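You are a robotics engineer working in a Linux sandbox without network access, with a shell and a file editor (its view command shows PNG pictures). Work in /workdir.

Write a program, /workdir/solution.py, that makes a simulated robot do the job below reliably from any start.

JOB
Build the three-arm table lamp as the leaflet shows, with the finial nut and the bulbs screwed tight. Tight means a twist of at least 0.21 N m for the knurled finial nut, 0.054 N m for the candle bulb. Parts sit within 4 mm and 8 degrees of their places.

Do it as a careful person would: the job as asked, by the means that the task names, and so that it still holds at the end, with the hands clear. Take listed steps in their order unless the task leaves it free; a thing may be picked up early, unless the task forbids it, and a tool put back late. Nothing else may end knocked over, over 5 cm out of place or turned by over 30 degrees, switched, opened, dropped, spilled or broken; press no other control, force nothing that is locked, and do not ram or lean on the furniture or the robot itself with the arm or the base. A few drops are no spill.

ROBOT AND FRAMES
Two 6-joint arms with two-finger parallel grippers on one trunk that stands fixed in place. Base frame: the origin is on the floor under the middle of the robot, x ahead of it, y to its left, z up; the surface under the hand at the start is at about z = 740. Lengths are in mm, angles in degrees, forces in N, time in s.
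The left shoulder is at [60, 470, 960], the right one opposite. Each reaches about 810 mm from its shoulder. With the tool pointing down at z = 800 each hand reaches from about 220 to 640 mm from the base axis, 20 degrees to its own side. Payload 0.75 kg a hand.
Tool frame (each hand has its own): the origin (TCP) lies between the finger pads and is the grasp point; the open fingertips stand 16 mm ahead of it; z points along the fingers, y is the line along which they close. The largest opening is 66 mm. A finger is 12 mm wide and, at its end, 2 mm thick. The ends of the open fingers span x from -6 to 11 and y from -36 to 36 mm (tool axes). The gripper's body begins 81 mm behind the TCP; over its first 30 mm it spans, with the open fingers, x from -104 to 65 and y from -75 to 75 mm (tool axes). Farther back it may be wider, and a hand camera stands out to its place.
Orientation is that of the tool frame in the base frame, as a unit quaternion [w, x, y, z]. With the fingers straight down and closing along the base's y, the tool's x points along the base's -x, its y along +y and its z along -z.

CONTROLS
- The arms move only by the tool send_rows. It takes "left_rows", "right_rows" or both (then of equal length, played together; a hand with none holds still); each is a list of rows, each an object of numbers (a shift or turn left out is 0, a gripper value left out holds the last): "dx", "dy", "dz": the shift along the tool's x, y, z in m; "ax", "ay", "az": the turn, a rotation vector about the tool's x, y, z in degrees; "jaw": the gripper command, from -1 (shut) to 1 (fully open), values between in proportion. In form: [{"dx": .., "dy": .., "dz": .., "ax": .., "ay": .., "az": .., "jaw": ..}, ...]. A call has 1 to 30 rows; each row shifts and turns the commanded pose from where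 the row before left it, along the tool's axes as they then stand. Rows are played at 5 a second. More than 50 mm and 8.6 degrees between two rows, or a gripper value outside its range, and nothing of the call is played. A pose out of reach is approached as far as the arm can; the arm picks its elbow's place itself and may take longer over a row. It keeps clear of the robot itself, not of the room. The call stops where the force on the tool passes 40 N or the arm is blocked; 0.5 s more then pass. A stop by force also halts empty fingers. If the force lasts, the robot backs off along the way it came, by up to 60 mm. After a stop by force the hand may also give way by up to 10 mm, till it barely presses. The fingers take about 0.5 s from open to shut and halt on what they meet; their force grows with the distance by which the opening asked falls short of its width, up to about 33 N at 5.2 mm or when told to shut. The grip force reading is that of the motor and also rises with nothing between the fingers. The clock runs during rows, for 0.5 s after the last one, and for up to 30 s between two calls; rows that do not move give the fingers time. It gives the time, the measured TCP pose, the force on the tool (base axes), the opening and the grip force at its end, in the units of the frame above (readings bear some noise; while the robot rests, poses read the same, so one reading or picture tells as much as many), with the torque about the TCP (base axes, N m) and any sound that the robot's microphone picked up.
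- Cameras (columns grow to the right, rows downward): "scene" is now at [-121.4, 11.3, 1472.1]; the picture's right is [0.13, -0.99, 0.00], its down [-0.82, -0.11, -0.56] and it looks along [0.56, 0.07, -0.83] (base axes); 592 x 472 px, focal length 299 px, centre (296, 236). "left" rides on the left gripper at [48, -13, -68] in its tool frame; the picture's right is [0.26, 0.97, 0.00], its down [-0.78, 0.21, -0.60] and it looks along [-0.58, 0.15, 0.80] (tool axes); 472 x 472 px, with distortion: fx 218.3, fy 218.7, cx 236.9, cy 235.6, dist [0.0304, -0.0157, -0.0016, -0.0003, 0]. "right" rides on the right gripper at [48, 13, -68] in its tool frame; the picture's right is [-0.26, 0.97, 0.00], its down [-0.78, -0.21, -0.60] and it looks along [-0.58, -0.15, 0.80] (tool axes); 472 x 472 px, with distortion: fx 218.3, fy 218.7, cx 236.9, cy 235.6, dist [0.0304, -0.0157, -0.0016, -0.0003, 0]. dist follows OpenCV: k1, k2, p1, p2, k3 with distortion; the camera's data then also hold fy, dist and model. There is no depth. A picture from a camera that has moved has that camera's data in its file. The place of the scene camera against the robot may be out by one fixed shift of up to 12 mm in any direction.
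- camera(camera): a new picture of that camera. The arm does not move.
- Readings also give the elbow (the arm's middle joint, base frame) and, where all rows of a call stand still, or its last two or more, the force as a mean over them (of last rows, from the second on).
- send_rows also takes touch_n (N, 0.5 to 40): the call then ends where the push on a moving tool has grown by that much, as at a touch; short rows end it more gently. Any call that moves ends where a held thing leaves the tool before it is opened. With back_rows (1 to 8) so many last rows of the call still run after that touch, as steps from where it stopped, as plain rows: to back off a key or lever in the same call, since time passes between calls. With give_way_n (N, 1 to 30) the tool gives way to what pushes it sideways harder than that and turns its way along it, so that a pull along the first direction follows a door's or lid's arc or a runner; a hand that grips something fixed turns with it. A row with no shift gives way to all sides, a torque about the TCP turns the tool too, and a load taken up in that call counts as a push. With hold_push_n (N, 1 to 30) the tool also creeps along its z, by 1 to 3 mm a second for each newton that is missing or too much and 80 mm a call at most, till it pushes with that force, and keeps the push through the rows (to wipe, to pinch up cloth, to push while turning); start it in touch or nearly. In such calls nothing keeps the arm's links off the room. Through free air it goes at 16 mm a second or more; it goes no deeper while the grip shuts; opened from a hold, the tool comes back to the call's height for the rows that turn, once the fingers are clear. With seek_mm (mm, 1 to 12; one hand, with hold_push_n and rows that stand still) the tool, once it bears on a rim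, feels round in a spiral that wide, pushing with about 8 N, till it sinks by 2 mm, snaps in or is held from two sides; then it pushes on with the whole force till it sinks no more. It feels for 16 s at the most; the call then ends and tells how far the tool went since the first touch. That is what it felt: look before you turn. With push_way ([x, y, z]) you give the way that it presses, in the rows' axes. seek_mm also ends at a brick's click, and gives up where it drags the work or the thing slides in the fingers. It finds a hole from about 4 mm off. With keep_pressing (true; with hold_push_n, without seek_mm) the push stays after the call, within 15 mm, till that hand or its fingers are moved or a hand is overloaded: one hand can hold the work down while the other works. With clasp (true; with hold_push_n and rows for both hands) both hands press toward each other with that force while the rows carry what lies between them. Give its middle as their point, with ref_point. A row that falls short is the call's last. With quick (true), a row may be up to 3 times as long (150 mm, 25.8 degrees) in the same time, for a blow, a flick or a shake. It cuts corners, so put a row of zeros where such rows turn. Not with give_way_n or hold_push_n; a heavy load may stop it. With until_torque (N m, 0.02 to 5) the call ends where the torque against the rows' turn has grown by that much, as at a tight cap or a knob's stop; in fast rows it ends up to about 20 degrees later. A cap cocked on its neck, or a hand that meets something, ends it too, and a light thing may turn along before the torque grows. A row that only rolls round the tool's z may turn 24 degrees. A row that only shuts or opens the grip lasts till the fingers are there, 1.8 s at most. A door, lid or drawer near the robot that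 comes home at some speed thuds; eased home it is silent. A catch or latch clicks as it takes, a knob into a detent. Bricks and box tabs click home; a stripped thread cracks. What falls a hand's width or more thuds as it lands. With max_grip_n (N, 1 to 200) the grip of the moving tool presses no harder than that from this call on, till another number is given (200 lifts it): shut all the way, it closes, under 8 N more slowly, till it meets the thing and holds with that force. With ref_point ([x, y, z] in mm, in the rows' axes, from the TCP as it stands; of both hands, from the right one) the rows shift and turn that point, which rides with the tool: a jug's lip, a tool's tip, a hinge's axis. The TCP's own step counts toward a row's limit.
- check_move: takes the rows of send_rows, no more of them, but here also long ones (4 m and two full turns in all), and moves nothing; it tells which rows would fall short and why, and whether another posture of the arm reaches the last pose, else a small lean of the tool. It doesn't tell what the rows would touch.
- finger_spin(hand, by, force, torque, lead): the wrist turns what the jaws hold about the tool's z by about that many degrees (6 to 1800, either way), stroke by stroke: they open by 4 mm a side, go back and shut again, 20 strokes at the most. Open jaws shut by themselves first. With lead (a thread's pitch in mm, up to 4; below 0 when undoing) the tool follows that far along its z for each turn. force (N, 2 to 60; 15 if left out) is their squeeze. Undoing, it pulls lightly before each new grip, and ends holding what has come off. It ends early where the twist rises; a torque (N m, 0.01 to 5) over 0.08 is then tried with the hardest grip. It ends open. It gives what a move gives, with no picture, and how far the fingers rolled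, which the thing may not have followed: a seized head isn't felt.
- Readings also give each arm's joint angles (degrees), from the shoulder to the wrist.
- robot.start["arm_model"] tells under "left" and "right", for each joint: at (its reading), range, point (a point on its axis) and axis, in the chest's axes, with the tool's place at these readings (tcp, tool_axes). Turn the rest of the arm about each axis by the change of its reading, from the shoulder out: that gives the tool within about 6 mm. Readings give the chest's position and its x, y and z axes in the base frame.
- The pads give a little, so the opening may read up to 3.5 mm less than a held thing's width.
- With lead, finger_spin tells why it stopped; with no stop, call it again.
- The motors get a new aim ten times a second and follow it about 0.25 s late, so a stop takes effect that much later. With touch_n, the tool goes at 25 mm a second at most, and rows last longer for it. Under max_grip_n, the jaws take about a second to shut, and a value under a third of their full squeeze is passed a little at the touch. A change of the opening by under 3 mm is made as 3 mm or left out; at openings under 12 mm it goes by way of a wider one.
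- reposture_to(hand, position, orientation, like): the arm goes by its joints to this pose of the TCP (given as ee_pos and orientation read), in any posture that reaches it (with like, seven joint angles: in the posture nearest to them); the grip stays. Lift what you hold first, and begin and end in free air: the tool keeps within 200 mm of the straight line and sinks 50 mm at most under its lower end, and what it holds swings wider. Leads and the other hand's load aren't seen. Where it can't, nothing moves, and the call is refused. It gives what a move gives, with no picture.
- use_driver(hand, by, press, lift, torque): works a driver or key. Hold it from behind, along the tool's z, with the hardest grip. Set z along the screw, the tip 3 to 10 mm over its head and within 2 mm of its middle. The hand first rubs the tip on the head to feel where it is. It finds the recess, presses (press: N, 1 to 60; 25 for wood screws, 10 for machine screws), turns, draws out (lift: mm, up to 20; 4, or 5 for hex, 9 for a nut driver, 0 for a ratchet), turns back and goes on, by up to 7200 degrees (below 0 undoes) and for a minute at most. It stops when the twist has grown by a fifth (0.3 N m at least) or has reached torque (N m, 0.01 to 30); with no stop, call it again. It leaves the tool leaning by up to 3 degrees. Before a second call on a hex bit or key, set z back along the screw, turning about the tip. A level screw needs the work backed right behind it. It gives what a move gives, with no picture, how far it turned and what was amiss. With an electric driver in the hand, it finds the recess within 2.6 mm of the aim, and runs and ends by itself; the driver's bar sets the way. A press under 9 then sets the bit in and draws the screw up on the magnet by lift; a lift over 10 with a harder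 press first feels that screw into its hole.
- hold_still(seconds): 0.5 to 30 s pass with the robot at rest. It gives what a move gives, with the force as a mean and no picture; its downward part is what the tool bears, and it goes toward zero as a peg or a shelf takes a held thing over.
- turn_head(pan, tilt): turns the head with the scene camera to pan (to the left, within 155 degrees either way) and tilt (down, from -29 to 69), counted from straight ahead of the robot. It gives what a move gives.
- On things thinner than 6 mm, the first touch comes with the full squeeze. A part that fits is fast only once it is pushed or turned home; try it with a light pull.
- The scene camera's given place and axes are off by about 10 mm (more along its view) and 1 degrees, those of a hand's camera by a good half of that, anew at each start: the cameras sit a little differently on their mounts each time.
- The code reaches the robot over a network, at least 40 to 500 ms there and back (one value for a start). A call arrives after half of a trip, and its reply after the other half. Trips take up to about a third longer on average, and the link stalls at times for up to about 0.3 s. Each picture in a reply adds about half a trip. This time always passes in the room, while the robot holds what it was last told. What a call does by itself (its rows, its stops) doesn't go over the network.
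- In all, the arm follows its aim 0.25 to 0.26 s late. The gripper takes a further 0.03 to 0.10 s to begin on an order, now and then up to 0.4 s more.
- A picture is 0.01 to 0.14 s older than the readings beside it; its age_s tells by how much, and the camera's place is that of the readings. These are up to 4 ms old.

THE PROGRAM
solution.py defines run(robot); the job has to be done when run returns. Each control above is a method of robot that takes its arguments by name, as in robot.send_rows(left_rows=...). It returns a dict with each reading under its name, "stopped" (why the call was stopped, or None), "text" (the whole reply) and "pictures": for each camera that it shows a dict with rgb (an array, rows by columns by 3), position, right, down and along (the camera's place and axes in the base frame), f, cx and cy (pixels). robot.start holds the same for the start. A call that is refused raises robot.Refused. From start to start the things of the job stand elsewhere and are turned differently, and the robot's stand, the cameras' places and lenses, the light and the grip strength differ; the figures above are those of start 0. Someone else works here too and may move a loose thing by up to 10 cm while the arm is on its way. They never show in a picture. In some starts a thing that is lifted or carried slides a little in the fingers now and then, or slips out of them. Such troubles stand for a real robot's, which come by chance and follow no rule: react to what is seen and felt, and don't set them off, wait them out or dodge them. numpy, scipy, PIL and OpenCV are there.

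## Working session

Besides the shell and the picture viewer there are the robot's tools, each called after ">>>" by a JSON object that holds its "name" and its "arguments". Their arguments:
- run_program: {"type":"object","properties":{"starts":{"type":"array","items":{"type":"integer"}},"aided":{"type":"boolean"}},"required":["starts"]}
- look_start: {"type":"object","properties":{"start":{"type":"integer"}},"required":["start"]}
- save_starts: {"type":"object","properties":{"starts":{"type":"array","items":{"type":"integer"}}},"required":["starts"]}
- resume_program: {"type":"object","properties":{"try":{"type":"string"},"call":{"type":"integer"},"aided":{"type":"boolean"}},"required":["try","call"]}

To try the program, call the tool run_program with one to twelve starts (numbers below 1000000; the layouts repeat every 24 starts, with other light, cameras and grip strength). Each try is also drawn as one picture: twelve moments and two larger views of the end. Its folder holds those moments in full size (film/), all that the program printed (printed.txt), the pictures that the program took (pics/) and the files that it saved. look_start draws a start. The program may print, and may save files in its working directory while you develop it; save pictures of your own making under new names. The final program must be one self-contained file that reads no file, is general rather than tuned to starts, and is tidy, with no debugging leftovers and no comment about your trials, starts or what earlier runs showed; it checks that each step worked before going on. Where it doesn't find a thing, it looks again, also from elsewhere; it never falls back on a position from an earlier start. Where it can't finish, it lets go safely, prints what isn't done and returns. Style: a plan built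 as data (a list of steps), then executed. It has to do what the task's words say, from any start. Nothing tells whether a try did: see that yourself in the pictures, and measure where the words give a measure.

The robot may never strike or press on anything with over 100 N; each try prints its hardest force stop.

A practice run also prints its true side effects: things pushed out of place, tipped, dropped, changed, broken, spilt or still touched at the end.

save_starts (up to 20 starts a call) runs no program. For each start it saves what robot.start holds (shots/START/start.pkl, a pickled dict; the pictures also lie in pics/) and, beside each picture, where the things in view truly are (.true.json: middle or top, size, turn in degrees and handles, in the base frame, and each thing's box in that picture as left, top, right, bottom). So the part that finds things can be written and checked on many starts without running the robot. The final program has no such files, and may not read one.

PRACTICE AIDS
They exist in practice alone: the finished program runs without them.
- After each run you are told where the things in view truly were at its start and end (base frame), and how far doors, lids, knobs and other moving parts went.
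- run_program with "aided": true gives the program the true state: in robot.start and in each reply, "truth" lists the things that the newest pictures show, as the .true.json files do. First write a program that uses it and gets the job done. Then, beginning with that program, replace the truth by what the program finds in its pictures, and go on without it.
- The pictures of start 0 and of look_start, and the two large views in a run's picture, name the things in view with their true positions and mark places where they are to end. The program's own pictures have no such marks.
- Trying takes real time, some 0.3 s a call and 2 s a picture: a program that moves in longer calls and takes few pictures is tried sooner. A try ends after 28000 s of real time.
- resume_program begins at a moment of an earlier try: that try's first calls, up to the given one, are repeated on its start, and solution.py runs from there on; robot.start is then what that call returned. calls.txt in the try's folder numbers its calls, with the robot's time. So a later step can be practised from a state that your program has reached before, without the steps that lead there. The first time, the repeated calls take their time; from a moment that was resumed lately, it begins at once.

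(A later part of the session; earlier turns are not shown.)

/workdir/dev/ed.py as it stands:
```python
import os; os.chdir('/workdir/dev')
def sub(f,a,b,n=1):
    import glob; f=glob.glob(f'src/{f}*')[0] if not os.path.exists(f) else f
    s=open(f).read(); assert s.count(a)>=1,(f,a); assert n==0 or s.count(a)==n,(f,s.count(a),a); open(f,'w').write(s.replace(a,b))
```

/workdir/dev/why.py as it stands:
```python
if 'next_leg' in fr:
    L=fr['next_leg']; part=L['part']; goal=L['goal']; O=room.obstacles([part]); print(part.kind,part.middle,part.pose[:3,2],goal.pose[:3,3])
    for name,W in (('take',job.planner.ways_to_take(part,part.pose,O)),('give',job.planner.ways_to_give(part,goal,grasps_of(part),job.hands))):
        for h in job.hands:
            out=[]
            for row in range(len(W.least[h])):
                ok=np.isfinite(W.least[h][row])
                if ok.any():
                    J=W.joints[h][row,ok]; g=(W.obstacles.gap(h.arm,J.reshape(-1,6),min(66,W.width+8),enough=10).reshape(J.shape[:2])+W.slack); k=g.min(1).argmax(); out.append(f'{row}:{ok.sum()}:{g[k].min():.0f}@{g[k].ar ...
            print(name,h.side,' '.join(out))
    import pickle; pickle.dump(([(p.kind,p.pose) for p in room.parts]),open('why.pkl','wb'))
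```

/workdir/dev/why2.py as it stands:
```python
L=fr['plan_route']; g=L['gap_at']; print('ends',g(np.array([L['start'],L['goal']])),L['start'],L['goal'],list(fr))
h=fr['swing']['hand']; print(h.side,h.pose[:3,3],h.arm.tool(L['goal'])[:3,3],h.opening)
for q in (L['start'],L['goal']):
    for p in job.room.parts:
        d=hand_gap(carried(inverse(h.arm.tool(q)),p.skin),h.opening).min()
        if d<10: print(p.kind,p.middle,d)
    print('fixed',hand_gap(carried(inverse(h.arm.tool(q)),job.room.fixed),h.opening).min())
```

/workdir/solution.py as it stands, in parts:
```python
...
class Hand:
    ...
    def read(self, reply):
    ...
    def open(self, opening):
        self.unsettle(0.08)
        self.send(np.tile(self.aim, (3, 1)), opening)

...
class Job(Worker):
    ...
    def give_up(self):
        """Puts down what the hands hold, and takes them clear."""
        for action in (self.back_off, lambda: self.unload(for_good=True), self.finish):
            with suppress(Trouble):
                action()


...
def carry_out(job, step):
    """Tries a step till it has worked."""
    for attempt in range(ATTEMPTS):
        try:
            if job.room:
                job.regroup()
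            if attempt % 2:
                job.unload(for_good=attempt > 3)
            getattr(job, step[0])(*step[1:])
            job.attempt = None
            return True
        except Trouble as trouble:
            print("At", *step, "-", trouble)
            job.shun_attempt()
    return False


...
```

```bash
cd /workdir/dev; sed -i 's/def shove(s,h,m,w,t,sp): LOG.append(f.shove-{m.kind}{t:.0f}.); sv(s,h,m,w,t,sp)/def shove(s,m,w,t,sp): LOG.append(f"shove-{m.kind}{t:.0f}"); sv(s,m,w,t,sp)/' dry.py; cat build.py; cat src/00* src/10* src/20* src/30* src/35*
```

```text
"""build.py final | dev [stop] [RUN:STEP[:STOP] ...] | exp RUN STEP FILE"""
import sys,glob,pickle
code=''.join(open(f).read() for f in sorted(glob.glob('/workdir/dev/src/*.py'))); a=sys.argv[1:]
def entry(run,step,stop=99):
    f=f'/workdir/runs/{run}/state_{step}.pkl'; print('resume',run,'call',pickle.load(open(f,'rb'))['n']); return run.split('_')[1],(f,int(step),int(stop))
if a[0]=='dev':
    stop=[x for x in a[1:] if x.isdigit()]
    code+=f"\nRESUMES,STOP={dict(entry(*x.split(':')) for x in a[1:] if ':' in x)},{stop[0] if stop else 99}\n"+open('/workdir/dev/wrap.py').read()
    code+=''.join(open(x).read() for x in a[1:] if x.endswith('.py'))
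if a[0]=='exp':
    code+=f"\nRESUMES,STOP={dict([entry(a[1],a[2])])},99\n"+open('/workdir/dev/wrap.py').read()
    code+=open(a[3]).read()+f"\nJob.experiment=experiment; PLAN[{a[2]}:]=[('experiment',)]; ATTEMPTS=1; Job.give_up=lambda s:None\n"
compile(code,'solution.py','exec'); open('/workdir/solution.py','w').write(code)
"""Builds the three-arm table lamp.  Lengths are in mm, angles in degrees, poses are 4x4 matrices."""
import functools
import itertools
import math
from collections import Counter
from contextlib import suppress
from dataclasses import dataclass, replace

import cv2
import numpy as np
from scipy import ndimage
from scipy.spatial import ConvexHull, cKDTree
from scipy.spatial.transform import Rotation

cv2.setNumThreads(1)
X, Y, Z = 0, 1, 2
UP = np.array([0.0, 0.0, 1.0])


class Trouble(Exception):
    """A step did not work as meant."""


# ------------------------------------------------------------------ geometry

def spin(axis, degrees):
    """The pose (or poses) turned about one of the axes."""
    angle = np.radians(degrees)
    T = np.tile(np.eye(4), np.shape(angle) + (1, 1))
    i, j = (axis + 1) % 3, (axis + 2) % 3
    T[..., i, i] = T[..., j, j] = np.cos(angle)
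    T[..., j, i], T[..., i, j] = np.sin(angle), -np.sin(angle)
    return T


def shift(x, y=None, z=None):
    """The pose (or poses) shifted by a vector, or by three numbers."""
    vector = np.asarray(x, float) if y is None else np.stack(np.broadcast_arrays(x, y, z), -1)
    T = np.tile(np.eye(4), vector.shape[:-1] + (1, 1))
    T[..., :3, 3] = vector
    return T


def turned_about(centre, degrees):
    """The motion (or motions) about the upright line through a point."""
    return shift(centre) @ spin(Z, degrees) @ shift(-centre)


def from_step(step):
    """The pose for six numbers: a shift and a rotation vector."""
    step = np.asarray(step, float)
    T = shift(step[..., :3])
    T[..., :3, :3] = Rotation.from_rotvec(step[..., 3:].reshape(-1, 3), degrees=True).as_matrix().reshape(T[..., :3, :3].shape)
    return T


def to_step(T):
    return np.concatenate([T[..., :3, 3], Rotation.from_matrix(T[..., :3, :3]).as_rotvec(degrees=True)], -1)


def inverse(T):
    return np.linalg.inv(T)


def carried(T, points):
    """Points of a frame, as seen from outside it."""
    return np.asarray(points, float) @ np.swapaxes(T[..., :3, :3], -1, -2) + (
        T[..., None, :3, 3] if np.ndim(points) > 1 else T[..., :3, 3])


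def length(vector):
    return np.linalg.norm(vector, axis=-1)


def unit(vector):
    return np.asarray(vector, float) / np.maximum(length(vector), 1e-9)[..., None]


def angle_between(a, b):
    return np.degrees(np.arccos(np.clip(np.sum(unit(a) * unit(b), -1), -1, 1)))


def bearing(vector):
    return np.degrees(np.arctan2(vector[..., Y], vector[..., X]))


def wrapped(degrees, period=360.0):
    return (degrees + period / 2) % period - period / 2


# ------------------------------------------------------------------ the arms

UPPER_ARM, FOREARM, HAND, CRANK = 305.94, 300.0, 199.7, 11.31
JOINT_RANGE = np.array([[-104, -74, 18, -154, 8, -172], [114, 69, 174, 154, 125, 172]], float)
FLANGE_TO_TOOL = shift(HAND, 0, 0) @ spin(Y, 90)

# A finger's cross sections in the tool frame: z, x from and to, y from and to beyond half the opening.
FINGER = np.array([[16.3, -1.5, 8.4, 0, 2.1], [0, -6.5, 12, 1, 7.5], [-20, -13.8, 16.2, 3.1, 17.4],
                   [-40, -21.6, 21, 6.7, 24.2], [-50, -26, 28.5, 8.7, 25.5], [-80, -28, 29, 12, 27]])


def finger_walls(upper, lower):
    """The planes round the finger between two cross sections, as normals and offsets."""
    slope = (upper - lower)[1:] / (upper[0] - lower[0])
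    normals = np.array([[-1, 0, slope[0]], [1, 0, -slope[1]], [0, -1, slope[2]], [0, 1, -slope[3]], UP, -UP])
    offsets = np.r_[upper[1:] * [-1, 1, -1, 1] + normals[:4, Z] * upper[0], upper[0], -lower[0]]
    return normals, offsets


FINGER_WALLS = [finger_walls(*pair) for pair in zip(FINGER, FINGER[1:])]


class Arm:
    """One arm's kinematics.  The motors' readings are off; `errors` holds what the calibration found."""

    # Spread of the errors: six joint offsets, the camera's shift and turn, the arm's shift and lean on its stand.
    SPREAD = np.array([2, 0.5, 0.5, 4, 4, 4, 6, 6, 6, 0.35, 0.35, 0.35, 2.5, 2.5, 2.5, 0.35, 0.35])

    def __init__(self, side):
        self.side = side
        mirror = 1 if side == "right" else -1
        self.shoulder = np.array([60.0, -470.0 * mirror, 960.0])
        self.signs = np.array([mirror, 1, 1, mirror, 1, mirror])
        self.given_mount = shift(47.6, 12.7 * mirror, -67.6) @ spin(Z, 15 * mirror) @ spin(Y, -36.8) @ spin(Z, 90)
        self.errors, self.balance = np.zeros(len(self.SPREAD)), np.ones(3, np.float32)
        self.level = np.eye(4)

    def links(self, joints):
        """Frames of the shoulder, elbow, wrist and tool at these joint angles."""
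        a = np.moveaxis(np.asarray(joints, float) * self.signs, -1, 0)
        shoulder = shift(self.shoulder) @ spin(Z, a[0]) @ spin(Y, a[1] + CRANK)
        elbow = shoulder @ shift(0, 0, UPPER_ARM) @ spin(Y, a[2] - CRANK - 90)
        wrist = elbow @ shift(FOREARM, 0, 0) @ spin(X, a[3])
        return shoulder, elbow, wrist, wrist @ spin(Y, a[4]) @ spin(X, a[5]) @ FLANGE_TO_TOOL

    def forward(self, joints):
        return self.links(joints)[3]

    def backward(self, T):
        """Joint angles for tool poses, wrist bent downward; NaN where they are out of reach."""
        wrist = T[..., :3, 3] - HAND * T[..., :3, Z] - self.shoulder
        span = length(wrist)
        with np.errstate(invalid="ignore"):
            rise = np.degrees(np.arccos((UPPER_ARM ** 2 + span ** 2 - FOREARM ** 2) / (2 * UPPER_ARM * span)))
            bend = np.degrees(np.arccos((UPPER_ARM ** 2 + FOREARM ** 2 - span ** 2) / (2 * UPPER_ARM * FOREARM)))
        q1, q2, q3 = bearing(wrist), angle_between(wrist, UP) - rise - CRANK, 180 - bend + CRANK
        M = spin(Y, 90 - q2 - q3) @ spin(Z, -q1) @ T @ spin(Y, -90)
        q4, q6 = np.arctan2(M[..., 1, 0], -M[..., 2, 0]), np.arctan2(M[..., 0, 1], M[..., 0, 2])
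        q5 = np.arccos(np.clip(M[..., 0, 0], -1, 1))
        return np.stack([q1, q2, q3, *np.degrees([q4, q5, q6])], -1) * self.signs

    def stand(self, errors):
        """Takes poses from where the arm believes them to where they are."""
        lean = spin(X, errors[..., 15]) @ spin(Y, errors[..., 16])
        return self.level @ shift(self.shoulder + errors[..., 12:15]) @ lean @ shift(-self.shoulder)

    def tool(self, joints):
        """Where the tool truly is at these readings."""
        return self.stand(self.errors) @ self.forward(joints + self.errors[:6])

    def joints_for(self, T):
        """The readings at which the tool truly has these poses; NaN beyond the joints' range."""
        joints = self.backward(inverse(self.stand(self.errors)) @ T) - self.errors[:6]
        fits = ((joints >= JOINT_RANGE[0]) & (joints <= JOINT_RANGE[1])).all(-1)
        return np.where(fits[..., None], joints, np.nan)

    def mount(self, errors):
        """The camera's pose in the tool frame."""
        askew = spin(X, errors[..., 9]) @ spin(Y, errors[..., 10]) @ spin(Z, errors[..., 11])
        return shift(errors[..., 6:9]) @ self.given_mount @ askew

    def camera(self, joints, errors):
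        return self.stand(errors) @ self.forward(joints + errors[..., :6]) @ self.mount(errors)


# ------------------------------------------------------------------ pictures

class View:
    """A picture from a hand's camera, with the arm's readings at that moment."""

    def __init__(self, arm, picture, joints, opening):
        self.arm, self.joints, self.opening = arm, joints, opening
        self.rgb = np.ascontiguousarray(picture["rgb"], np.uint8)
        self.focal = np.array([picture["f"], picture.get("fy", picture["f"])], float)
        self.centre = np.array([picture["cx"], picture["cy"]], float) - 0.5
        self.distortion = np.array(picture.get("dist", np.zeros(5)), float)
        self.size = np.array(self.rgb.shape[1::-1])
        self.place()

    def place(self):
        self.tool = self.arm.tool(self.joints)
        self.camera = self.arm.camera(self.joints, self.arm.errors)
        self.eye, self.fingers = self.camera[:3, 3], None

    def pixels(self, points):
        """Where points of the room lie in the picture; far outside if they are behind the camera."""
        local = (points - self.eye) @ self.camera[:3, :3]
        x, y = np.moveaxis(local[..., :2] / np.maximum(local[..., 2:], 1e-3), -1, 0)
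        k1, k2, p1, p2, _ = self.distortion
        r2 = np.minimum(x * x + y * y, 2.5)
        scale = 1 + k1 * r2 + k2 * r2 * r2
        bent = np.stack([x * scale + 2 * p1 * x * y + p2 * (r2 + 2 * x * x),
                         y * scale + 2 * p2 * x * y + p1 * (r2 + 2 * y * y)], -1)
        return np.where((local[..., 2:] > 5) & (r2[..., None] < 2.5), bent * self.focal + self.centre, -1e3)

    def slopes(self, pixels):
        """The lines of sight through pixels, as x and y per unit of depth in the camera's frame."""
        matrix = np.array([[self.focal[0], 0, self.centre[0]], [0, self.focal[1], self.centre[1]], [0, 0, 1]])
        return cv2.undistortPoints(np.asarray(pixels, float).reshape(-1, 1, 2), matrix, self.distortion)[:, 0]

    def rays(self, pixels):
        slopes = self.slopes(pixels)
        return unit(np.c_[slopes, np.ones(len(slopes))] @ self.camera[:3, :3].T)

    def hand_distance(self):
        """For every fourth pixel, how far away the hand's own fingers are; infinite where they don't show."""
        if self.fingers is None:
            grid = np.stack(np.meshgrid(*[np.arange(0, size + 3, 4) for size in self.size]), -1)
            rays = self.rays(grid) @ self.tool[:3, :3]
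            eye, nearest = carried(inverse(self.tool), self.eye), np.full(len(rays), np.inf)
            for side, (normals, offsets) in itertools.product((1, -1), FINGER_WALLS):
                mirror = np.array([1, side, 1])
                room = offsets + 0.9 - normals @ (eye * mirror - [0, self.opening / 2, 0])
                speed = (rays * mirror) @ normals.T + 1e-12
                first, last = np.where(speed < 0, room / speed, 0).max(1), np.where(speed > 0, room / speed, 1e3).min(1)
                nearest = np.where(first < last, np.minimum(nearest, first), nearest)
            self.fingers = cv2.erode(nearest.reshape(grid.shape[:2]).astype(np.float32), np.ones((2, 2)), anchor=(0, 0))
        return self.fingers

    def shows(self, pixels, distance=np.inf):
        """Whether something at these pixels, so far away, is in the picture and not behind a finger."""
        inside = ((pixels > 2) & (pixels < self.size - 3)).all(-1)
        cell = np.where(inside[..., None], pixels // 4, 0).astype(int)
        return inside & (self.hand_distance()[cell[..., 1], cell[..., 0]] >= distance)

    def colours(self, pixels):
        """Red, green and blue at a table of pixels."""
        return cv2.remap(self.rgb, pixels.astype(np.float32), None, cv2.INTER_LINEAR) * self.arm.balance


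def ramp(value, zero, one):
    return np.clip((value - zero) / (one - zero), 0, 1)


def stuff_map(rgb):
    """For each colour in a table, how well it fits each kind of stuff."""
    hue, saturation, value = np.moveaxis(cv2.cvtColor(rgb / np.float32(255), cv2.COLOR_RGB2HSV), -1, 0)
    red = (hue + 180) % 360 - 180
    yellow = ramp(hue, 28, 36) * ramp(hue, 80, 66)
    fits = np.zeros((STUFFS,) + hue.shape, np.float32)
    fits[FELT] = ramp(hue, 75, 95) * ramp(hue, 170, 158) * ramp(saturation, 0.07, 0.13)
    fits[BRASS] = yellow * np.maximum(ramp(saturation + (hue - 42) * 0.022, 0.56, 0.7), ramp(value, 0.85, 0.95))
    fits[BRASS] = np.maximum(fits[BRASS], 0.8 * ramp(value, 0.82, 0.92) * ramp(hue, 150, 100))
    fits[BLUE] = ramp(hue, 186, 194) * ramp(hue, 240, 225) * ramp(saturation, 0.15, 0.3)
    fits[PINK] = ramp(red, -50, -35) * ramp(red, 22, 12) * ramp(saturation, 0.08, 0.16) * ramp(value, 0.08, 0.15)
    fits[CLOTH] = ramp(hue, 158, 168) * ramp(hue, 315, 300) * ramp(saturation, 0.15, 0.28)
    fits[WHITE] = ramp(saturation, 0.42, 0.3) * ramp(value, 0.15, 0.28) * np.prod(1 - fits[[FELT, PINK, CLOTH]], 0)
    fits[BLACK] = np.maximum(ramp(value, 0.33, 0.2) * ramp(saturation * value, 0.07, 0.04), ramp(value, 0.2, 0.12))
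    fits[STEEL] = ramp(saturation, 0.45, 0.3) * (1 - 0.7 * fits[FELT])
    fits[WOOD] = ramp(hue, 20, 26) * ramp(hue, 48, 42) * ramp(saturation, 0.25, 0.35) * ramp(saturation, 0.85, 0.72)
    return fits

# ------------------------------------------------------------------ calibration

def find_tracks(views):
    """Spots that show in several pictures: rows of (picture, spot, slope x, slope y)."""
    sift, spots = cv2.SIFT_create(700, contrastThreshold=0.01), []
    for view in views:
        own = [other.rgb.max(2) for other in views if other.arm is view.arm]
        fingers = cv2.dilate((np.median(own, 0) < 55).astype(np.uint8), np.ones((11, 11), np.uint8))
        keys, marks = sift.detectAndCompute(cv2.cvtColor(view.rgb, cv2.COLOR_RGB2GRAY), 1 - fingers)
        spots.append((view.slopes(np.array([key.pt for key in keys]) - 0.25), unit(np.sqrt(marks)).astype(np.float32)))
    parent = {}

    def root(item):
        while parent.setdefault(item, item) != item:
            item = parent[item]
        return item

    for i, j in itertools.combinations(range(len(views)), 2):
        likeness = spots[i][1] @ spots[j][1].T
        best, second = np.argsort(-likeness, 1)[:, :2].T
        own = np.arange(len(best))
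        clear = (1 - likeness[own, best] < 0.6 * (1 - likeness[own, second])) & (likeness.argmax(0)[best] == own)
        own, best = own[clear], best[clear]
        if len(own) < 12:
            continue
        _, agree = cv2.findEssentialMat(spots[i][0][own], spots[j][0][best], np.eye(3), cv2.RANSAC, 0.99,
                                        0.8 / views[i].focal[0], 40)
        if agree is not None and agree.sum() >= max(11, len(own) / 3):
            for a, b in np.c_[own, best][agree[:, 0] > 0]:
                parent[root((i, a))] = root((j, b))
    groups = {}
    for item in list(parent):
        groups.setdefault(root(item), []).append(item)
    tracks = [group for group in groups.values() if 3 <= len(group) == len({i for i, _ in group})]
    return np.array([(i, number, *spots[i][0][k]) for number, track in enumerate(tracks) for i, k in track])


def summed(index, values, count):
    total = np.zeros((count,) + values.shape[1:])
    np.add.at(total, index, values)
    return total


WOBBLE = np.array([0.1, 0.1, 0.1, 0.02, 0.02, 0.02])     # how far a single picture's pose may be off besides


def calibrate(arms, views):
    """Finds the arms' errors from a set of overlapping pictures.  Returns the spots' places in the room."""
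    tracks = find_tracks(views)
    shot, spot, seen = tracks[:, 0].astype(int), tracks[:, 1].astype(int), tracks[:, 2:]
    count, size, spots = len(views), len(Arm.SPREAD), spot.max() + 1
    spread = np.r_[np.tile(Arm.SPREAD, len(arms)), np.tile(WOBBLE, count)]
    unknown = np.zeros(len(spread))
    points = None
    for round_ in range(22):
        cameras, chain = np.zeros((count, 4, 4)), np.zeros((count, 6, len(unknown)))
        for i, view in enumerate(views):
            own, wobble = arms.index(view.arm) * size, len(arms) * size + 6 * i
            tried = unknown[own:own + size] + 0.01 * np.vstack([np.zeros(size), np.eye(size)])
            poses = view.arm.camera(view.joints, tried)
            chain[i, :, own:own + size] = to_step(inverse(poses[0]) @ poses[1:]).T / 0.01
            chain[i, :, wobble:wobble + 6] = np.eye(6)
            cameras[i] = poses[0] @ from_step(unknown[wobble:wobble + 6])
        turns, eyes = cameras[shot, :3, :3], cameras[shot, :3, 3]
        if points is None or round_ in (4, 8):
            rays = unit(np.einsum("nij,nj->ni", turns, np.c_[seen, np.ones(len(seen))]))
            across = np.eye(3) - rays[:, :, None] * rays[:, None]
            normal = summed(spot, across, spots) + 1e-6 * np.eye(3)
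            points = np.linalg.solve(normal, summed(spot, across @ eyes[..., None], spots))[..., 0]
            usable = (np.linalg.eigvalsh(normal)[:, 0] > 0.01)[spot]
        local = np.einsum("nji,nj->ni", turns, points[spot] - eyes)
        depth = np.maximum(local[:, 2:], 30)
        miss = (local[:, :2] / depth - seen) * views[0].focal[0]
        tolerance = max(0.35, 10 * 0.7 ** round_)
        weight = usable * (local[:, 2] > 30) / (1 + (length(miss) / tolerance) ** 2) / tolerance ** 2
        by_local = np.concatenate([np.tile(np.eye(2), (len(miss), 1, 1)), -(local[:, :2] / depth)[..., None]], 2)
        by_local *= (views[0].focal[0] / depth)[..., None]
        by_pose = np.concatenate([-by_local, np.radians(np.cross(by_local, local[:, None]))], 2)
        by_point = by_local @ turns.transpose(0, 2, 1)
        pose_t, point_t = (part.transpose(0, 2, 1) * weight[:, None, None] for part in (by_pose, by_point))
        loose = np.linalg.inv(summed(spot, point_t @ by_point, spots) + 1e-6 * np.eye(3))
        pull = summed(spot, point_t @ miss[..., None], spots)
        link = np.zeros((spots, count, 6, 3))
        link[spot, shot] = pose_t @ by_point
        link = link.reshape(spots, -1, 3)
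        eased = link @ loose
        stiffness = -np.tensordot(eased, link, ([0, 2], [0, 2]))
        for i, block in enumerate(summed(shot, pose_t @ by_pose, count)):
            stiffness[6 * i:6 * i + 6, 6 * i:6 * i + 6] += block
        slope = summed(shot, pose_t @ miss[..., None], count).ravel() - (eased @ pull).sum(0)[:, 0]
        chain = chain.reshape(6 * count, -1)
        information = chain.T @ stiffness @ chain + np.diag(spread ** -2.0)
        change = -np.linalg.solve(information, chain.T @ slope + unknown / spread ** 2)
        unknown += change
        points -= (loose @ (pull + ((chain @ change) @ link)[..., None]))[..., 0]
    for k, arm in enumerate(arms):
        arm.errors = unknown[k * size:(k + 1) * size]
    for view in views:
        view.place()
    return points[np.bincount(spot[usable & (length(miss) < 1)], minlength=spots) >= 3]


def balance_colours(arm, views):
    """Takes out the camera's colour cast, by the green of the mat."""
    pixels = np.vstack([view.rgb[::4, ::4] for view in views if view.arm is arm])
    hue, saturation, value = np.moveaxis(cv2.cvtColor(pixels, cv2.COLOR_RGB2HSV), -1, 0)
    green = np.median(pixels[(hue > 40) & (hue < 80) & (saturation > 35) & (value > 60)], 0)
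    arm.balance = (np.array([0.83, 1, 0.82]) * 120 / green).astype(np.float32)


def levelling(points, heights, tolerances):
    """The motion that brings most of the points to their heights; each tolerance leaves out more of the rest."""
    middle = points.mean(0)
    terms, plane = np.c_[np.ones(len(points)), (points - middle)[:, :2]], np.zeros(3)
    for tolerance in tolerances:
        weighted = terms.T / (1 + ((heights - points[:, Z] - terms @ plane) / tolerance) ** 2) ** 2
        plane = np.linalg.solve(weighted @ terms + np.diag([0, 1e3, 1e3]), weighted @ (heights - points[:, Z]))
    return shift(middle) @ from_step([0, 0, plane[0], *np.degrees([plane[2], -plane[1]]), 0]) @ shift(-middle)
```

```bash
cd /workdir/dev; cat src/40* src/42*; sed -n 1,197p src/25* | grep -n -E '#|"""' | cut -c1-170
```

```text
# ------------------------------------------------------------------ measuring parts in pictures

@dataclass
class Lines:
    """Points on the lines of some parts that should show in one view."""
    view: View
    points: np.ndarray
    normals: np.ndarray     # across the lines, in the picture
    stuff: np.ndarray       # before and beyond each line


def hidden(eye, points, shape, pose):
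    """Which of the points a shape hides from the eye."""
    ways, to_middle = points - eye, carried(pose, shape.middle) - eye
    behind = length(np.cross(unit(ways), to_middle)) < shape.reach
    if behind.any():
        back = inverse(pose)
        behind[behind] = shape.meets(carried(back, eye), carried(back, points[behind]))[1] < length(ways[behind]) - 1
    return behind


def sight(view, placed, others, spacing=2.5):
    """The lines that a view should show of the placed shapes, which other parts may hide."""
    found = []
    for shape, pose in placed:
        eye = carried(inverse(pose), view.eye)
        points, across, stuff = shape.edges(eye, spacing * max(length(eye - shape.middle) / view.focal[0], 1))
        found.append((carried(pose, points), across @ pose[:3, :3].T, stuff, np.full(len(points), len(found))))
    points, across, stuff, owner = map(np.concatenate, zip(*found))
    pixels = view.pixels(points)
    along = unit(view.pixels(points + 0.5 * np.cross(across, unit(points - view.eye))) - pixels)
    normals = along[:, ::-1] * [1, -1]
    normals *= np.sign(np.sum(normals * (view.pixels(points + 0.5 * across) - pixels), 1))[:, None]
    shown = view.shows(pixels, length(points - view.eye))
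    for k, (shape, pose) in enumerate([*placed, *[(other.shape, other.pose_in(view)) for other in others]]):
        at_risk = shown & (owner != k)
        shown[at_risk] = ~hidden(view.eye, points[at_risk], shape, pose)
    return Lines(view, points[shown], normals[shown], stuff[shown])


def find_edges(lines, pixels, reach):
    """Searches across each line: the offsets of the edges met, in pixels, and how well each fits the line."""
    offsets = np.arange(-reach - 2.0, reach + 2.1, 0.5)
    across = pixels[:, None] + offsets[:, None] * lines.normals[:, None]
    along = lines.normals[:, None, ::-1] * [1, -1]
    strips = [lines.view.colours(across + side * along) for side in (-1, 0, 1)]
    middle = sum(strips) / 3
    rise = length(middle[:, 5:-3] - middle[:, 3:-5])
    sideways = length(strips[2] - strips[0])[:, 4:-4] / 2
    before, at, after = rise[:, :-2], rise[:, 1:-1], rise[:, 2:]
    peak = (at > before) & (at >= after)
    places = offsets[5:-5] + 0.25 * np.where(peak, (after - before) / np.maximum(2 * at - before - after, 1e-6), 0)
    worth = peak * ramp(at, 2, 9) * ramp(sideways[:, 1:-1] / (at + 1e-6), 0.9, 0.45) * (0.75 + 0.25 * ramp(at, 9, 40))
    fits = stuff_map(middle)
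    for side, (own, far) in enumerate([(slice(2, -8), slice(8, -2)), (slice(8, -2), slice(2, -8))]):
        stuff, border = lines.stuff[:, side], lines.stuff[:, :1] != lines.stuff[:, 1:]
        match = fits[stuff, np.arange(len(pixels))]
        worth *= np.where(stuff[:, None] == NOTHING, 1, np.where(
            border, (0.3 + 0.7 * match[:, own]) * (1 - 0.5 * match[:, far]), 0.7 + 0.3 * match[:, own]))
    return places, worth


@dataclass
class Fit:
    step: np.ndarray        # from where the parts were thought to be to where they are seen, along the given axes
    motion: np.ndarray      # the same in the room
    support: float = 0.0    # the share of their lines that were met by fitting edges
    latest: float = 0.0     # the same in the last picture alone
    lines: int = 0          # how many points of their lines should show


SWELL, SHAKE = 0.45, 0.3     # how far outlines may seem swollen, in pixels, and earlier pictures be out of place, in mm


def fit(parts, views, axes, spread, others=(), reaches=(5, 2.5, 1.2), leap=np.zeros(6)):
    """Moves parts as one till their lines lie on edges in the pictures, the last picture above all.

    They may be off by `spread` along and about the `axes`, after a first leap.
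    `reaches` tells how far, in pixels, each round searches.
    """
    spread = np.r_[np.maximum(spread, 1e-3), SWELL, [SHAKE] * (3 * len(views) - 3), [1e-3] * 3]
    prior = np.r_[leap, np.zeros(len(spread) - 6)]
    unknown, back, nudges = prior.copy(), inverse(axes), 0.05 * np.vstack([np.zeros(6), np.eye(6)])
    sighted = None
    for reach in reaches:
        motion = axes @ from_step(unknown[:6]) @ back
        if sighted is None or length(to_step(back @ inverse(sighted) @ motion @ axes)) > 2.5:
            sighted, placed = motion, [(part.shape, motion @ part.pose) for part in parts]
            seen = [(7 + 3 * k, sight(view, placed, others)) for k, view in enumerate(views)]
        found = []
        for k, lines in seen:
            if len(lines.points) > 3:
                nudged = axes @ shift(unknown[k:k + 3]) @ from_step(unknown[:6] + nudges) @ back
                pixels = lines.view.pixels(carried(nudged @ inverse(sighted), lines.points))
                slopes = np.zeros((len(lines.points), len(spread)))
                slopes[:, :6] = np.sum((pixels[1:] - pixels[0]) * lines.normals, -1).T / 0.05
                slopes[:, 6], slopes[:, k:k + 3] = (lines.stuff == NOTHING) @ [-1, 1], slopes[:, :3]
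                edges = find_edges(lines, pixels[0] + unknown[6] * slopes[:, 6:7] * lines.normals, reach + 1.5)
                found.append((slopes, *edges, np.where(np.diff(lines.stuff), 1, 0.4)))
        if not found:
            return Fit(np.zeros(6), np.eye(4))
        slopes, places, worth, weights = map(np.vstack, zip(*found))
        change = np.zeros(len(spread))
        for width in np.geomspace(reach, max(0.45, reach / 3.5), 6):
            miss = places - (slopes @ change)[:, None]
            pull = worth * np.exp(-0.5 * (miss / width) ** 2)
            pull /= (pull.sum(1, keepdims=True) + 0.25) * (2.4 * width) ** 2
            information = slopes.T @ (slopes * pull.sum(1, keepdims=True)) + np.diag(spread ** -2.0)
            change += np.linalg.solve(information, slopes.T @ (pull * miss).sum(1) - (unknown + change - prior) / spread ** 2)
        unknown += change
    met = (worth * np.exp(-0.5 * ((places - (slopes @ change)[:, None]) / 0.8) ** 2)).max(1)
    support = np.average(met, weights=weights[:, 0]) * ramp(len(met), 10, 40)
    last = len(found[-1][0])
    latest = np.average(met[-last:], weights=weights[-last:, 0]) if last > 25 else support
    return Fit(unknown[:6], axes @ from_step(unknown[:6]) @ back, support, latest, len(met))


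class Tracing:
    """The edges that one picture showed of a held part.  It stands in for the part when later pictures are fitted."""

    def __init__(self, part, view, others):
        self.part, self.shape, self.middle, self.reach = part, self, part.shape.middle, part.shape.reach
        lines = sight(view, [(part.shape, part.pose)], others, 1.2)
        pixels = view.pixels(lines.points)
        places, worth = find_edges(lines, pixels, 2.5)
        worth = worth * np.exp(-0.5 * (places / 1.2) ** 2)
        pixels = pixels + np.take_along_axis(places, worth.argmax(1)[:, None], 1) * lines.normals
        rays, back, plain = view.rays(pixels), inverse(part.pose), worth.max(1) > 0.3
        points = carried(back, view.eye + rays * length(lines.points - view.eye)[:, None])
        across = unit(view.rays(pixels + lines.normals) - rays) @ back[:3, :3].T
        self.lines = points[plain], across[plain], np.full((plain.sum(), 2), NOTHING)
        self.support = 1.0
        self.support = max(self.kept(view), 0.05)

    @property
    def pose(self):
        return self.part.pose

    def edges(self, eye, spacing):
        return self.lines

    def kept(self, view):
        """The share of the edges that a picture shows in the same place."""
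        return fit([self], [view], self.pose, np.full(6, 0.1), reaches=[1.2]).support / self.support


def leaps_along(*spans):
    """Leaps on a grid; each span is one of the six ways to move, and the amounts to try."""
    ways, amounts = zip(*spans)
    return np.array(list(itertools.product(*amounts))) @ np.eye(6)[list(ways)]


def best_fit(parts, views, axes, spread, others, leaps, enough):
    """Fits the parts where they should be, and also after each of the leaps if that isn't borne out well enough."""
    best = fit(parts, views, axes, spread, others, (7, 4, 2, 1.2))
    if best.support < enough and best.lines > 25:
        tried = [fit(parts, views[-1:], axes, 1.5 * np.array(spread), others, (9, 4, 2), leap) for leap in leaps]
        other = fit(parts, views, axes, spread, others, (4, 2, 1.2), max(tried, key=lambda found: found.support).step)
        if other.support > best.support + 0.05:
            return other
    return best


# ------------------------------------------------------------------ finding things

def looks(views, points):
    """How much each place of a table of points looks like each stuff, over the pictures that show it."""
    total, weights = np.zeros((STUFFS,) + points.shape[:-1], np.float32), np.full(points.shape[:-1], 0.05, np.float32)
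    for view in views:
        pixels = view.pixels(points)
        weight = view.shows(pixels) * np.minimum(300 / length(points - view.eye), 2).astype(np.float32) ** 3
        rows = np.flatnonzero(weight.any(1))
        if len(rows):
            total[:, rows] += weight[rows] * stuff_map(view.colours(pixels[rows]))
            weights += weight
    return total / weights


def grid_over(low, high, step, height=0.0):
    x, y = np.meshgrid(*[np.arange(low[k], high[k], step) for k in (X, Y)], indexing="ij")
    return np.stack([x, y, np.full(x.shape, height)], -1)


class Mat:
    """The felt board that lies on the table."""

    BORDER = 8.0

    def __init__(self, views):
        grid = grid_over(*WORK_SPACE, 4, MAT_TOP)
        patches, _ = ndimage.label(ndimage.binary_opening(looks(views, grid)[FELT] > 0.45))
        felt = grid[patches == np.bincount(patches[patches > 0]).argmax()]
        middle, size, turn = cv2.minAreaRect(felt[:, :2].astype(np.float32))
        self.frame, self.half = inverse(shift(*middle, 0) @ spin(Z, turn)), np.array(size) / 2 + 2 + self.BORDER

    def depth(self, points):
        """How far inside its edge the points lie."""
        return (self.half - np.abs(points @ self.frame[:2, :3].T + self.frame[:2, 3])).min(-1)

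    def floor(self, points):
        return np.where(self.depth(points) > 0, MAT_TOP, TABLE_TOP)

    def afloat(self, part):
        """How far a loose part is above what it should rest on."""
        if part.kind == "arm" and not part.fallen:
            return part.pose[Z, 3] - RACK_TOP
        return (part.skin[:, Z] - self.floor(part.skin)).min()


class Volume:
    """The colours of the space over a patch of the table."""

    STEP, LAYERS = 5.0, 20

    def __init__(self, views, mat, low, high):
        self.views, self.mat, self.ground = views, mat, grid_over(low, high, self.STEP)
        self.ground[..., Z] = ndimage.uniform_filter(mat.floor(self.ground), 7)
        self.heights = (np.arange(self.LAYERS) + 0.5) * self.STEP
        self.looks = np.stack([looks(views, self.ground + UP * height) for height in self.heights], 1)

    def likeness(self, shape, pose):
        """How well the shape, at this pose over each place of the ground, agrees with the colours."""
        size = int(shape.reach / self.STEP) + 4
        kernels = np.zeros((STUFFS, self.LAYERS, 2 * size + 1, 2 * size + 1), np.float32)
        for body in shape.bodies:
            cells = np.round(carried(pose, body.skin(2.5)) / self.STEP + [size, size, -0.5]).astype(int)
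            cells = cells[(cells[:, Z] >= 0) & (cells[:, Z] < self.LAYERS)]
            np.add.at(kernels[body.stuff], (cells[:, Z], cells[:, X], cells[:, Y]), float(body.stuff != NOTHING))
        kernels /= kernels.sum()
        shadow = ndimage.binary_dilation(ndimage.binary_fill_holes(kernels.any((0, 1))))
        round_it = kernels.any((0, 2, 3))[:, None, None] & ndimage.binary_dilation(shadow, iterations=2) & ~shadow
        kernels[shape.stuff] -= 0.9 * round_it / round_it.sum()
        return sum(cv2.filter2D(self.looks[stuff, layer], -1, kernels[stuff, layer])
                   for stuff, layer in np.argwhere(kernels.any((2, 3))))

    def guesses(self, kind, tilt, free):
        """For each likely place of a part that rests at this tilt, the poses worth trying."""
        poses, fallen = spin(Z, np.arange(0, 360, 15)) @ resting(kind, tilt), kind == "arm" and tilt != 0
        if kind == "arm" and not fallen:
            poses[:, Z, 3] = RACK_TOP - MAT_TOP
        upright = tilt % 180 == 0 and kind != "arm"
        likeness = np.array([self.likeness(SHAPES[kind], pose) for pose in (poses[:1] if upright else poses)])
        best = likeness.max(0)
        peaks = np.argwhere((best == ndimage.maximum_filter(best, 7)) & (best > 0.1) & free)
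        others = [0, 2, 4, 6] if kind == "hub" else [0] if upright or kind == "arm" and not fallen else range(0, 24, 3)
        for i, j in sorted(peaks, key=lambda peak: -best[tuple(peak)])[:12 if upright else COUNTS[kind] + 3]:
            yield [Part(kind, shift(self.ground[i, j]) @ poses[(likeness[:, i, j].argmax() + k) % 24], fallen=fallen) for k in others]

    def find(self, kinds, known, taken, rounds):
        """Looks for parts of the listed kinds, away from the known parts and from points that are taken."""
        found = []
        for round_ in rounds:
            missing = Counter(kinds) - Counter(part.kind for part in found)
            there, tried = known + found, []
            solid = cKDTree(np.vstack([taken] + [part.skin[::3] for part in there]))
            free = np.isinf(solid.query(self.ground + 12 * UP, distance_upper_bound=5)[0])
            for kind, tilt in [(kind, tilt) for kind in missing for tilt in round_.get(kind, ())]:
                for poses in self.guesses(kind, tilt, free):
                    poses = [guess for guess in poses if not any(guess.overlaps(other) for other in there)]
                    if poses:
                        part = max(poses, key=lambda guess: self.settle(guess, there, 4, (9, 5, 2.5)))
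                        tried.append((self.settle(part, there, 7, (4, 2, 1.2)) - 0.02 * (tilt != 0), part))
            for support, part in sorted(tried, key=lambda pair: -pair[0]):
                part.support = support
                if support > 0.3 and missing[part.kind] and not any(part.overlaps(other) for other in found):
                    missing[part.kind] -= 1
                    found.append(part)
        return found

    def cloths(self, parts):
        """Points on the low heaps of cloth beside the mat."""
        heaps = ndimage.binary_opening((self.looks[CLOTH, 2] > 0.7) & (self.mat.depth(self.ground) < 0), iterations=2)
        points = (self.ground + UP * np.minimum(ndimage.distance_transform_edt(heaps) * 4, 45)[..., None])[heaps]
        return points[cKDTree(np.vstack([part.skin for part in parts])).query(points)[0] > 15]

    def settle(self, part, others, count, reaches):
        """Fits a part whose place is roughly known; returns how well the pictures bear it out."""
        found = fit([part], nearest_views(self.views, part.middle, count), shift(part.middle), loose_spread(part), others, reaches)
        part.move(found.motion)
        return found.support * ramp(abs(self.mat.afloat(part)), 14, 4)


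FINDING = [dict(foot=[0], arm=[0], bead=[0]),
           dict(stem=[0], hub=[0], cover=[0], nut=[0], pan=[0], sleeve=[0], bulb=[72, 100], shade=[0, 88]), RESTS]


def leaflet_points(views, spots):
    """The upright leaflet as a sheet of points, from the spots printed on it."""
    spots = spots[(spots[:, Z] > MAT_TOP + 15) & (spots[:, X] > 400) & (spots[:, X] < 1000) & (np.abs(spots[:, Y]) < 450)]
    trios = spots[np.random.default_rng(0).integers(len(spots), size=(300, 3))]
    normals = unit(np.cross(trios[:, 1] - trios[:, 0], trios[:, 2] - trios[:, 0]) + 1e-6)
    agree = np.abs(np.einsum("nkd,nd->nk", spots - trios[:, :1], normals)) < 3
    printed = spots[agree[(agree.sum(1) * (np.abs(normals[:, Z]) < 0.6)).argmax()]]
    middle = printed.mean(0)
    normal = np.linalg.svd(printed - middle, full_matrices=False)[2][2]
    across = unit(np.cross(UP, normal))
    axes = np.array([across, np.cross(normal, across)])
    sheet = grid_over([-450, -400], [450, ((printed - middle) @ axes[1]).max() + 45], 5)[..., :2] @ axes + middle
    sheet = sheet[:, sheet[:, :, Z].mean(0) > MAT_TOP]
    strips, _ = ndimage.label(np.median(looks(views, sheet[:, 2:12])[WHITE], 1) > 0.8)
    paper = np.flatnonzero(np.isin(strips, np.flatnonzero(np.bincount(strips)[1:] > 8) + 1))
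    return sheet[paper.min():paper.max() + 1].reshape(-1, 3)


def nearest_views(views, point, count):
    shown = [view for view in views if view.shows(view.pixels(point), length(point - view.eye))]
    return sorted(shown, key=lambda view: length(view.eye - point))[:count]


def loose_spread(part):
    """How far a loose part may be from a rough guess."""
    standing = abs(part.pose[Z, Z]) > 0.9
    tilt = dict(arm=1, shade=7).get(part.kind, 0) if standing else 7
    return np.array([5, 5, 2.5, tilt, tilt, 12])
2:# ------------------------------------------------------------------ shapes of the parts
6:HOLE, SOCKET = 18.0, 82.0       # from the rod to an arm's peg, and from there to its socket
11:    """A turned body about z.  Its outline is a list of (radius, height), from the bottom round the outside."""
35:        """Radius, height and the outline's direction at evenly spaced places."""
46:        """Points on the lines that may show from this eye, and the lines' directions."""
73:    """A box between two corners; of NOTHING, it is a hole in what was listed before it."""
100:    """A round bar that is bent in the plane of x and z, along a list of (x, z)."""
135:    """A part's shape, made of bodies."""
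151:        """Whether the points lie in the shape or in one of its hollows."""
155:        """What the lines from the eye through the targets meet first, and at what distance."""
170:        """The lines that show from this eye: points, the way across each line, and the stuff on either side."""
183:    """An outline closed through a bore of this radius."""
```

```bash
cd /workdir/dev; export OPENBLAS_NUM_THREADS=1; cat > e15.py <<'E'
exec(open('ed.py').read())
sub('70','''            with suppress(Trouble):
''','''            with suppress(*SETBACKS):
''')
sub('70','''        except Trouble as trouble:
            print("At"''','''        except SETBACKS as trouble:
            print("At"''')
sub('00','''    """A step did not work as meant."""
''','''    """A step did not work as meant."""


SETBACKS = (Trouble, ValueError, IndexError)    # pictures that show too little can leave a measurement without an answer
''')
sub('35','''
# ------------------------------------------------------------------ calibration''','''

# ------------------------------------------------------------------ calibration''')
E
python3 e15.py; head -3 src/35*; python3 build.py final; python3 -m pyflakes ../solution.py 2>&1 | head; awk 'length>130' ../solution.py | wc -l; (timeout 500 python3 dry.py a.png 0 5 10 2>&1 | cut -c1-330) 
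```

```text
# ------------------------------------------------------------------ calibration
python3.13: No module named pyflakes
7
0 [522. -43.] -> [ 386. -116.] cpu 33 sim 1909 pics 274 stem:r45/35 bead:r23/3 cover>:l15/10 shove-foot0 nut~:l38/11 nut>:r0/7 hub:l37/4 arm:r1/7 arm:r11/8 arm:r21/13 cover:l30/8 nut:r0/3 stroke:r0/280 pan:r37/28 pan:l45/37 pan:l15/3 sleeve:r30/5 sleeve:l45/22 sleeve:l23/3 bulb:r39/7 stroke:r0/280 bulb:r31/17 stroke:r0/280 bulb:
5 [521. -49.] -> [ 386. -122.] cpu 37 sim 2058 pics 298 stem:r45/35 bead:r22/3 cover>:l15/8 shove-foot0 nut~:l30/8 nut>:r0/7 sleeve>:r45/16 sleeve>:r7/1 hub:l38/5 arm:r1/4 arm:r6/5 arm:r11/6 cover:l38/12 nut:r0/3 stroke:r0/280 pan~:l0/0 pan:r15/11 pan:l45/22 pan:l15/2 sleeve:r0/0 sleeve:r30/32 sleeve:l45/22 bulb:r28/5 stroke:r0/
10 [515.  52.] -> [374.  40.] cpu 22 sim 1923 pics 278 stem:l45/35 bead:l22/3 cover>:l0/13 shove-foot0 nut>:l15/15 hub:l0/0 arm:r16/14 arm:r41/18 shove-hub-120 arm:r41/17 cover:l8/5 nut:l0/3 stroke:l0/280 pan:l22/14 pan:l0/5 pan:l0/6 sleeve:l22/3 sleeve:l15/2 sleeve:r23/5 bulb:r16/8 stroke:l0/280 bulb:r16/6 stroke:l0/280 bulb~:r
```

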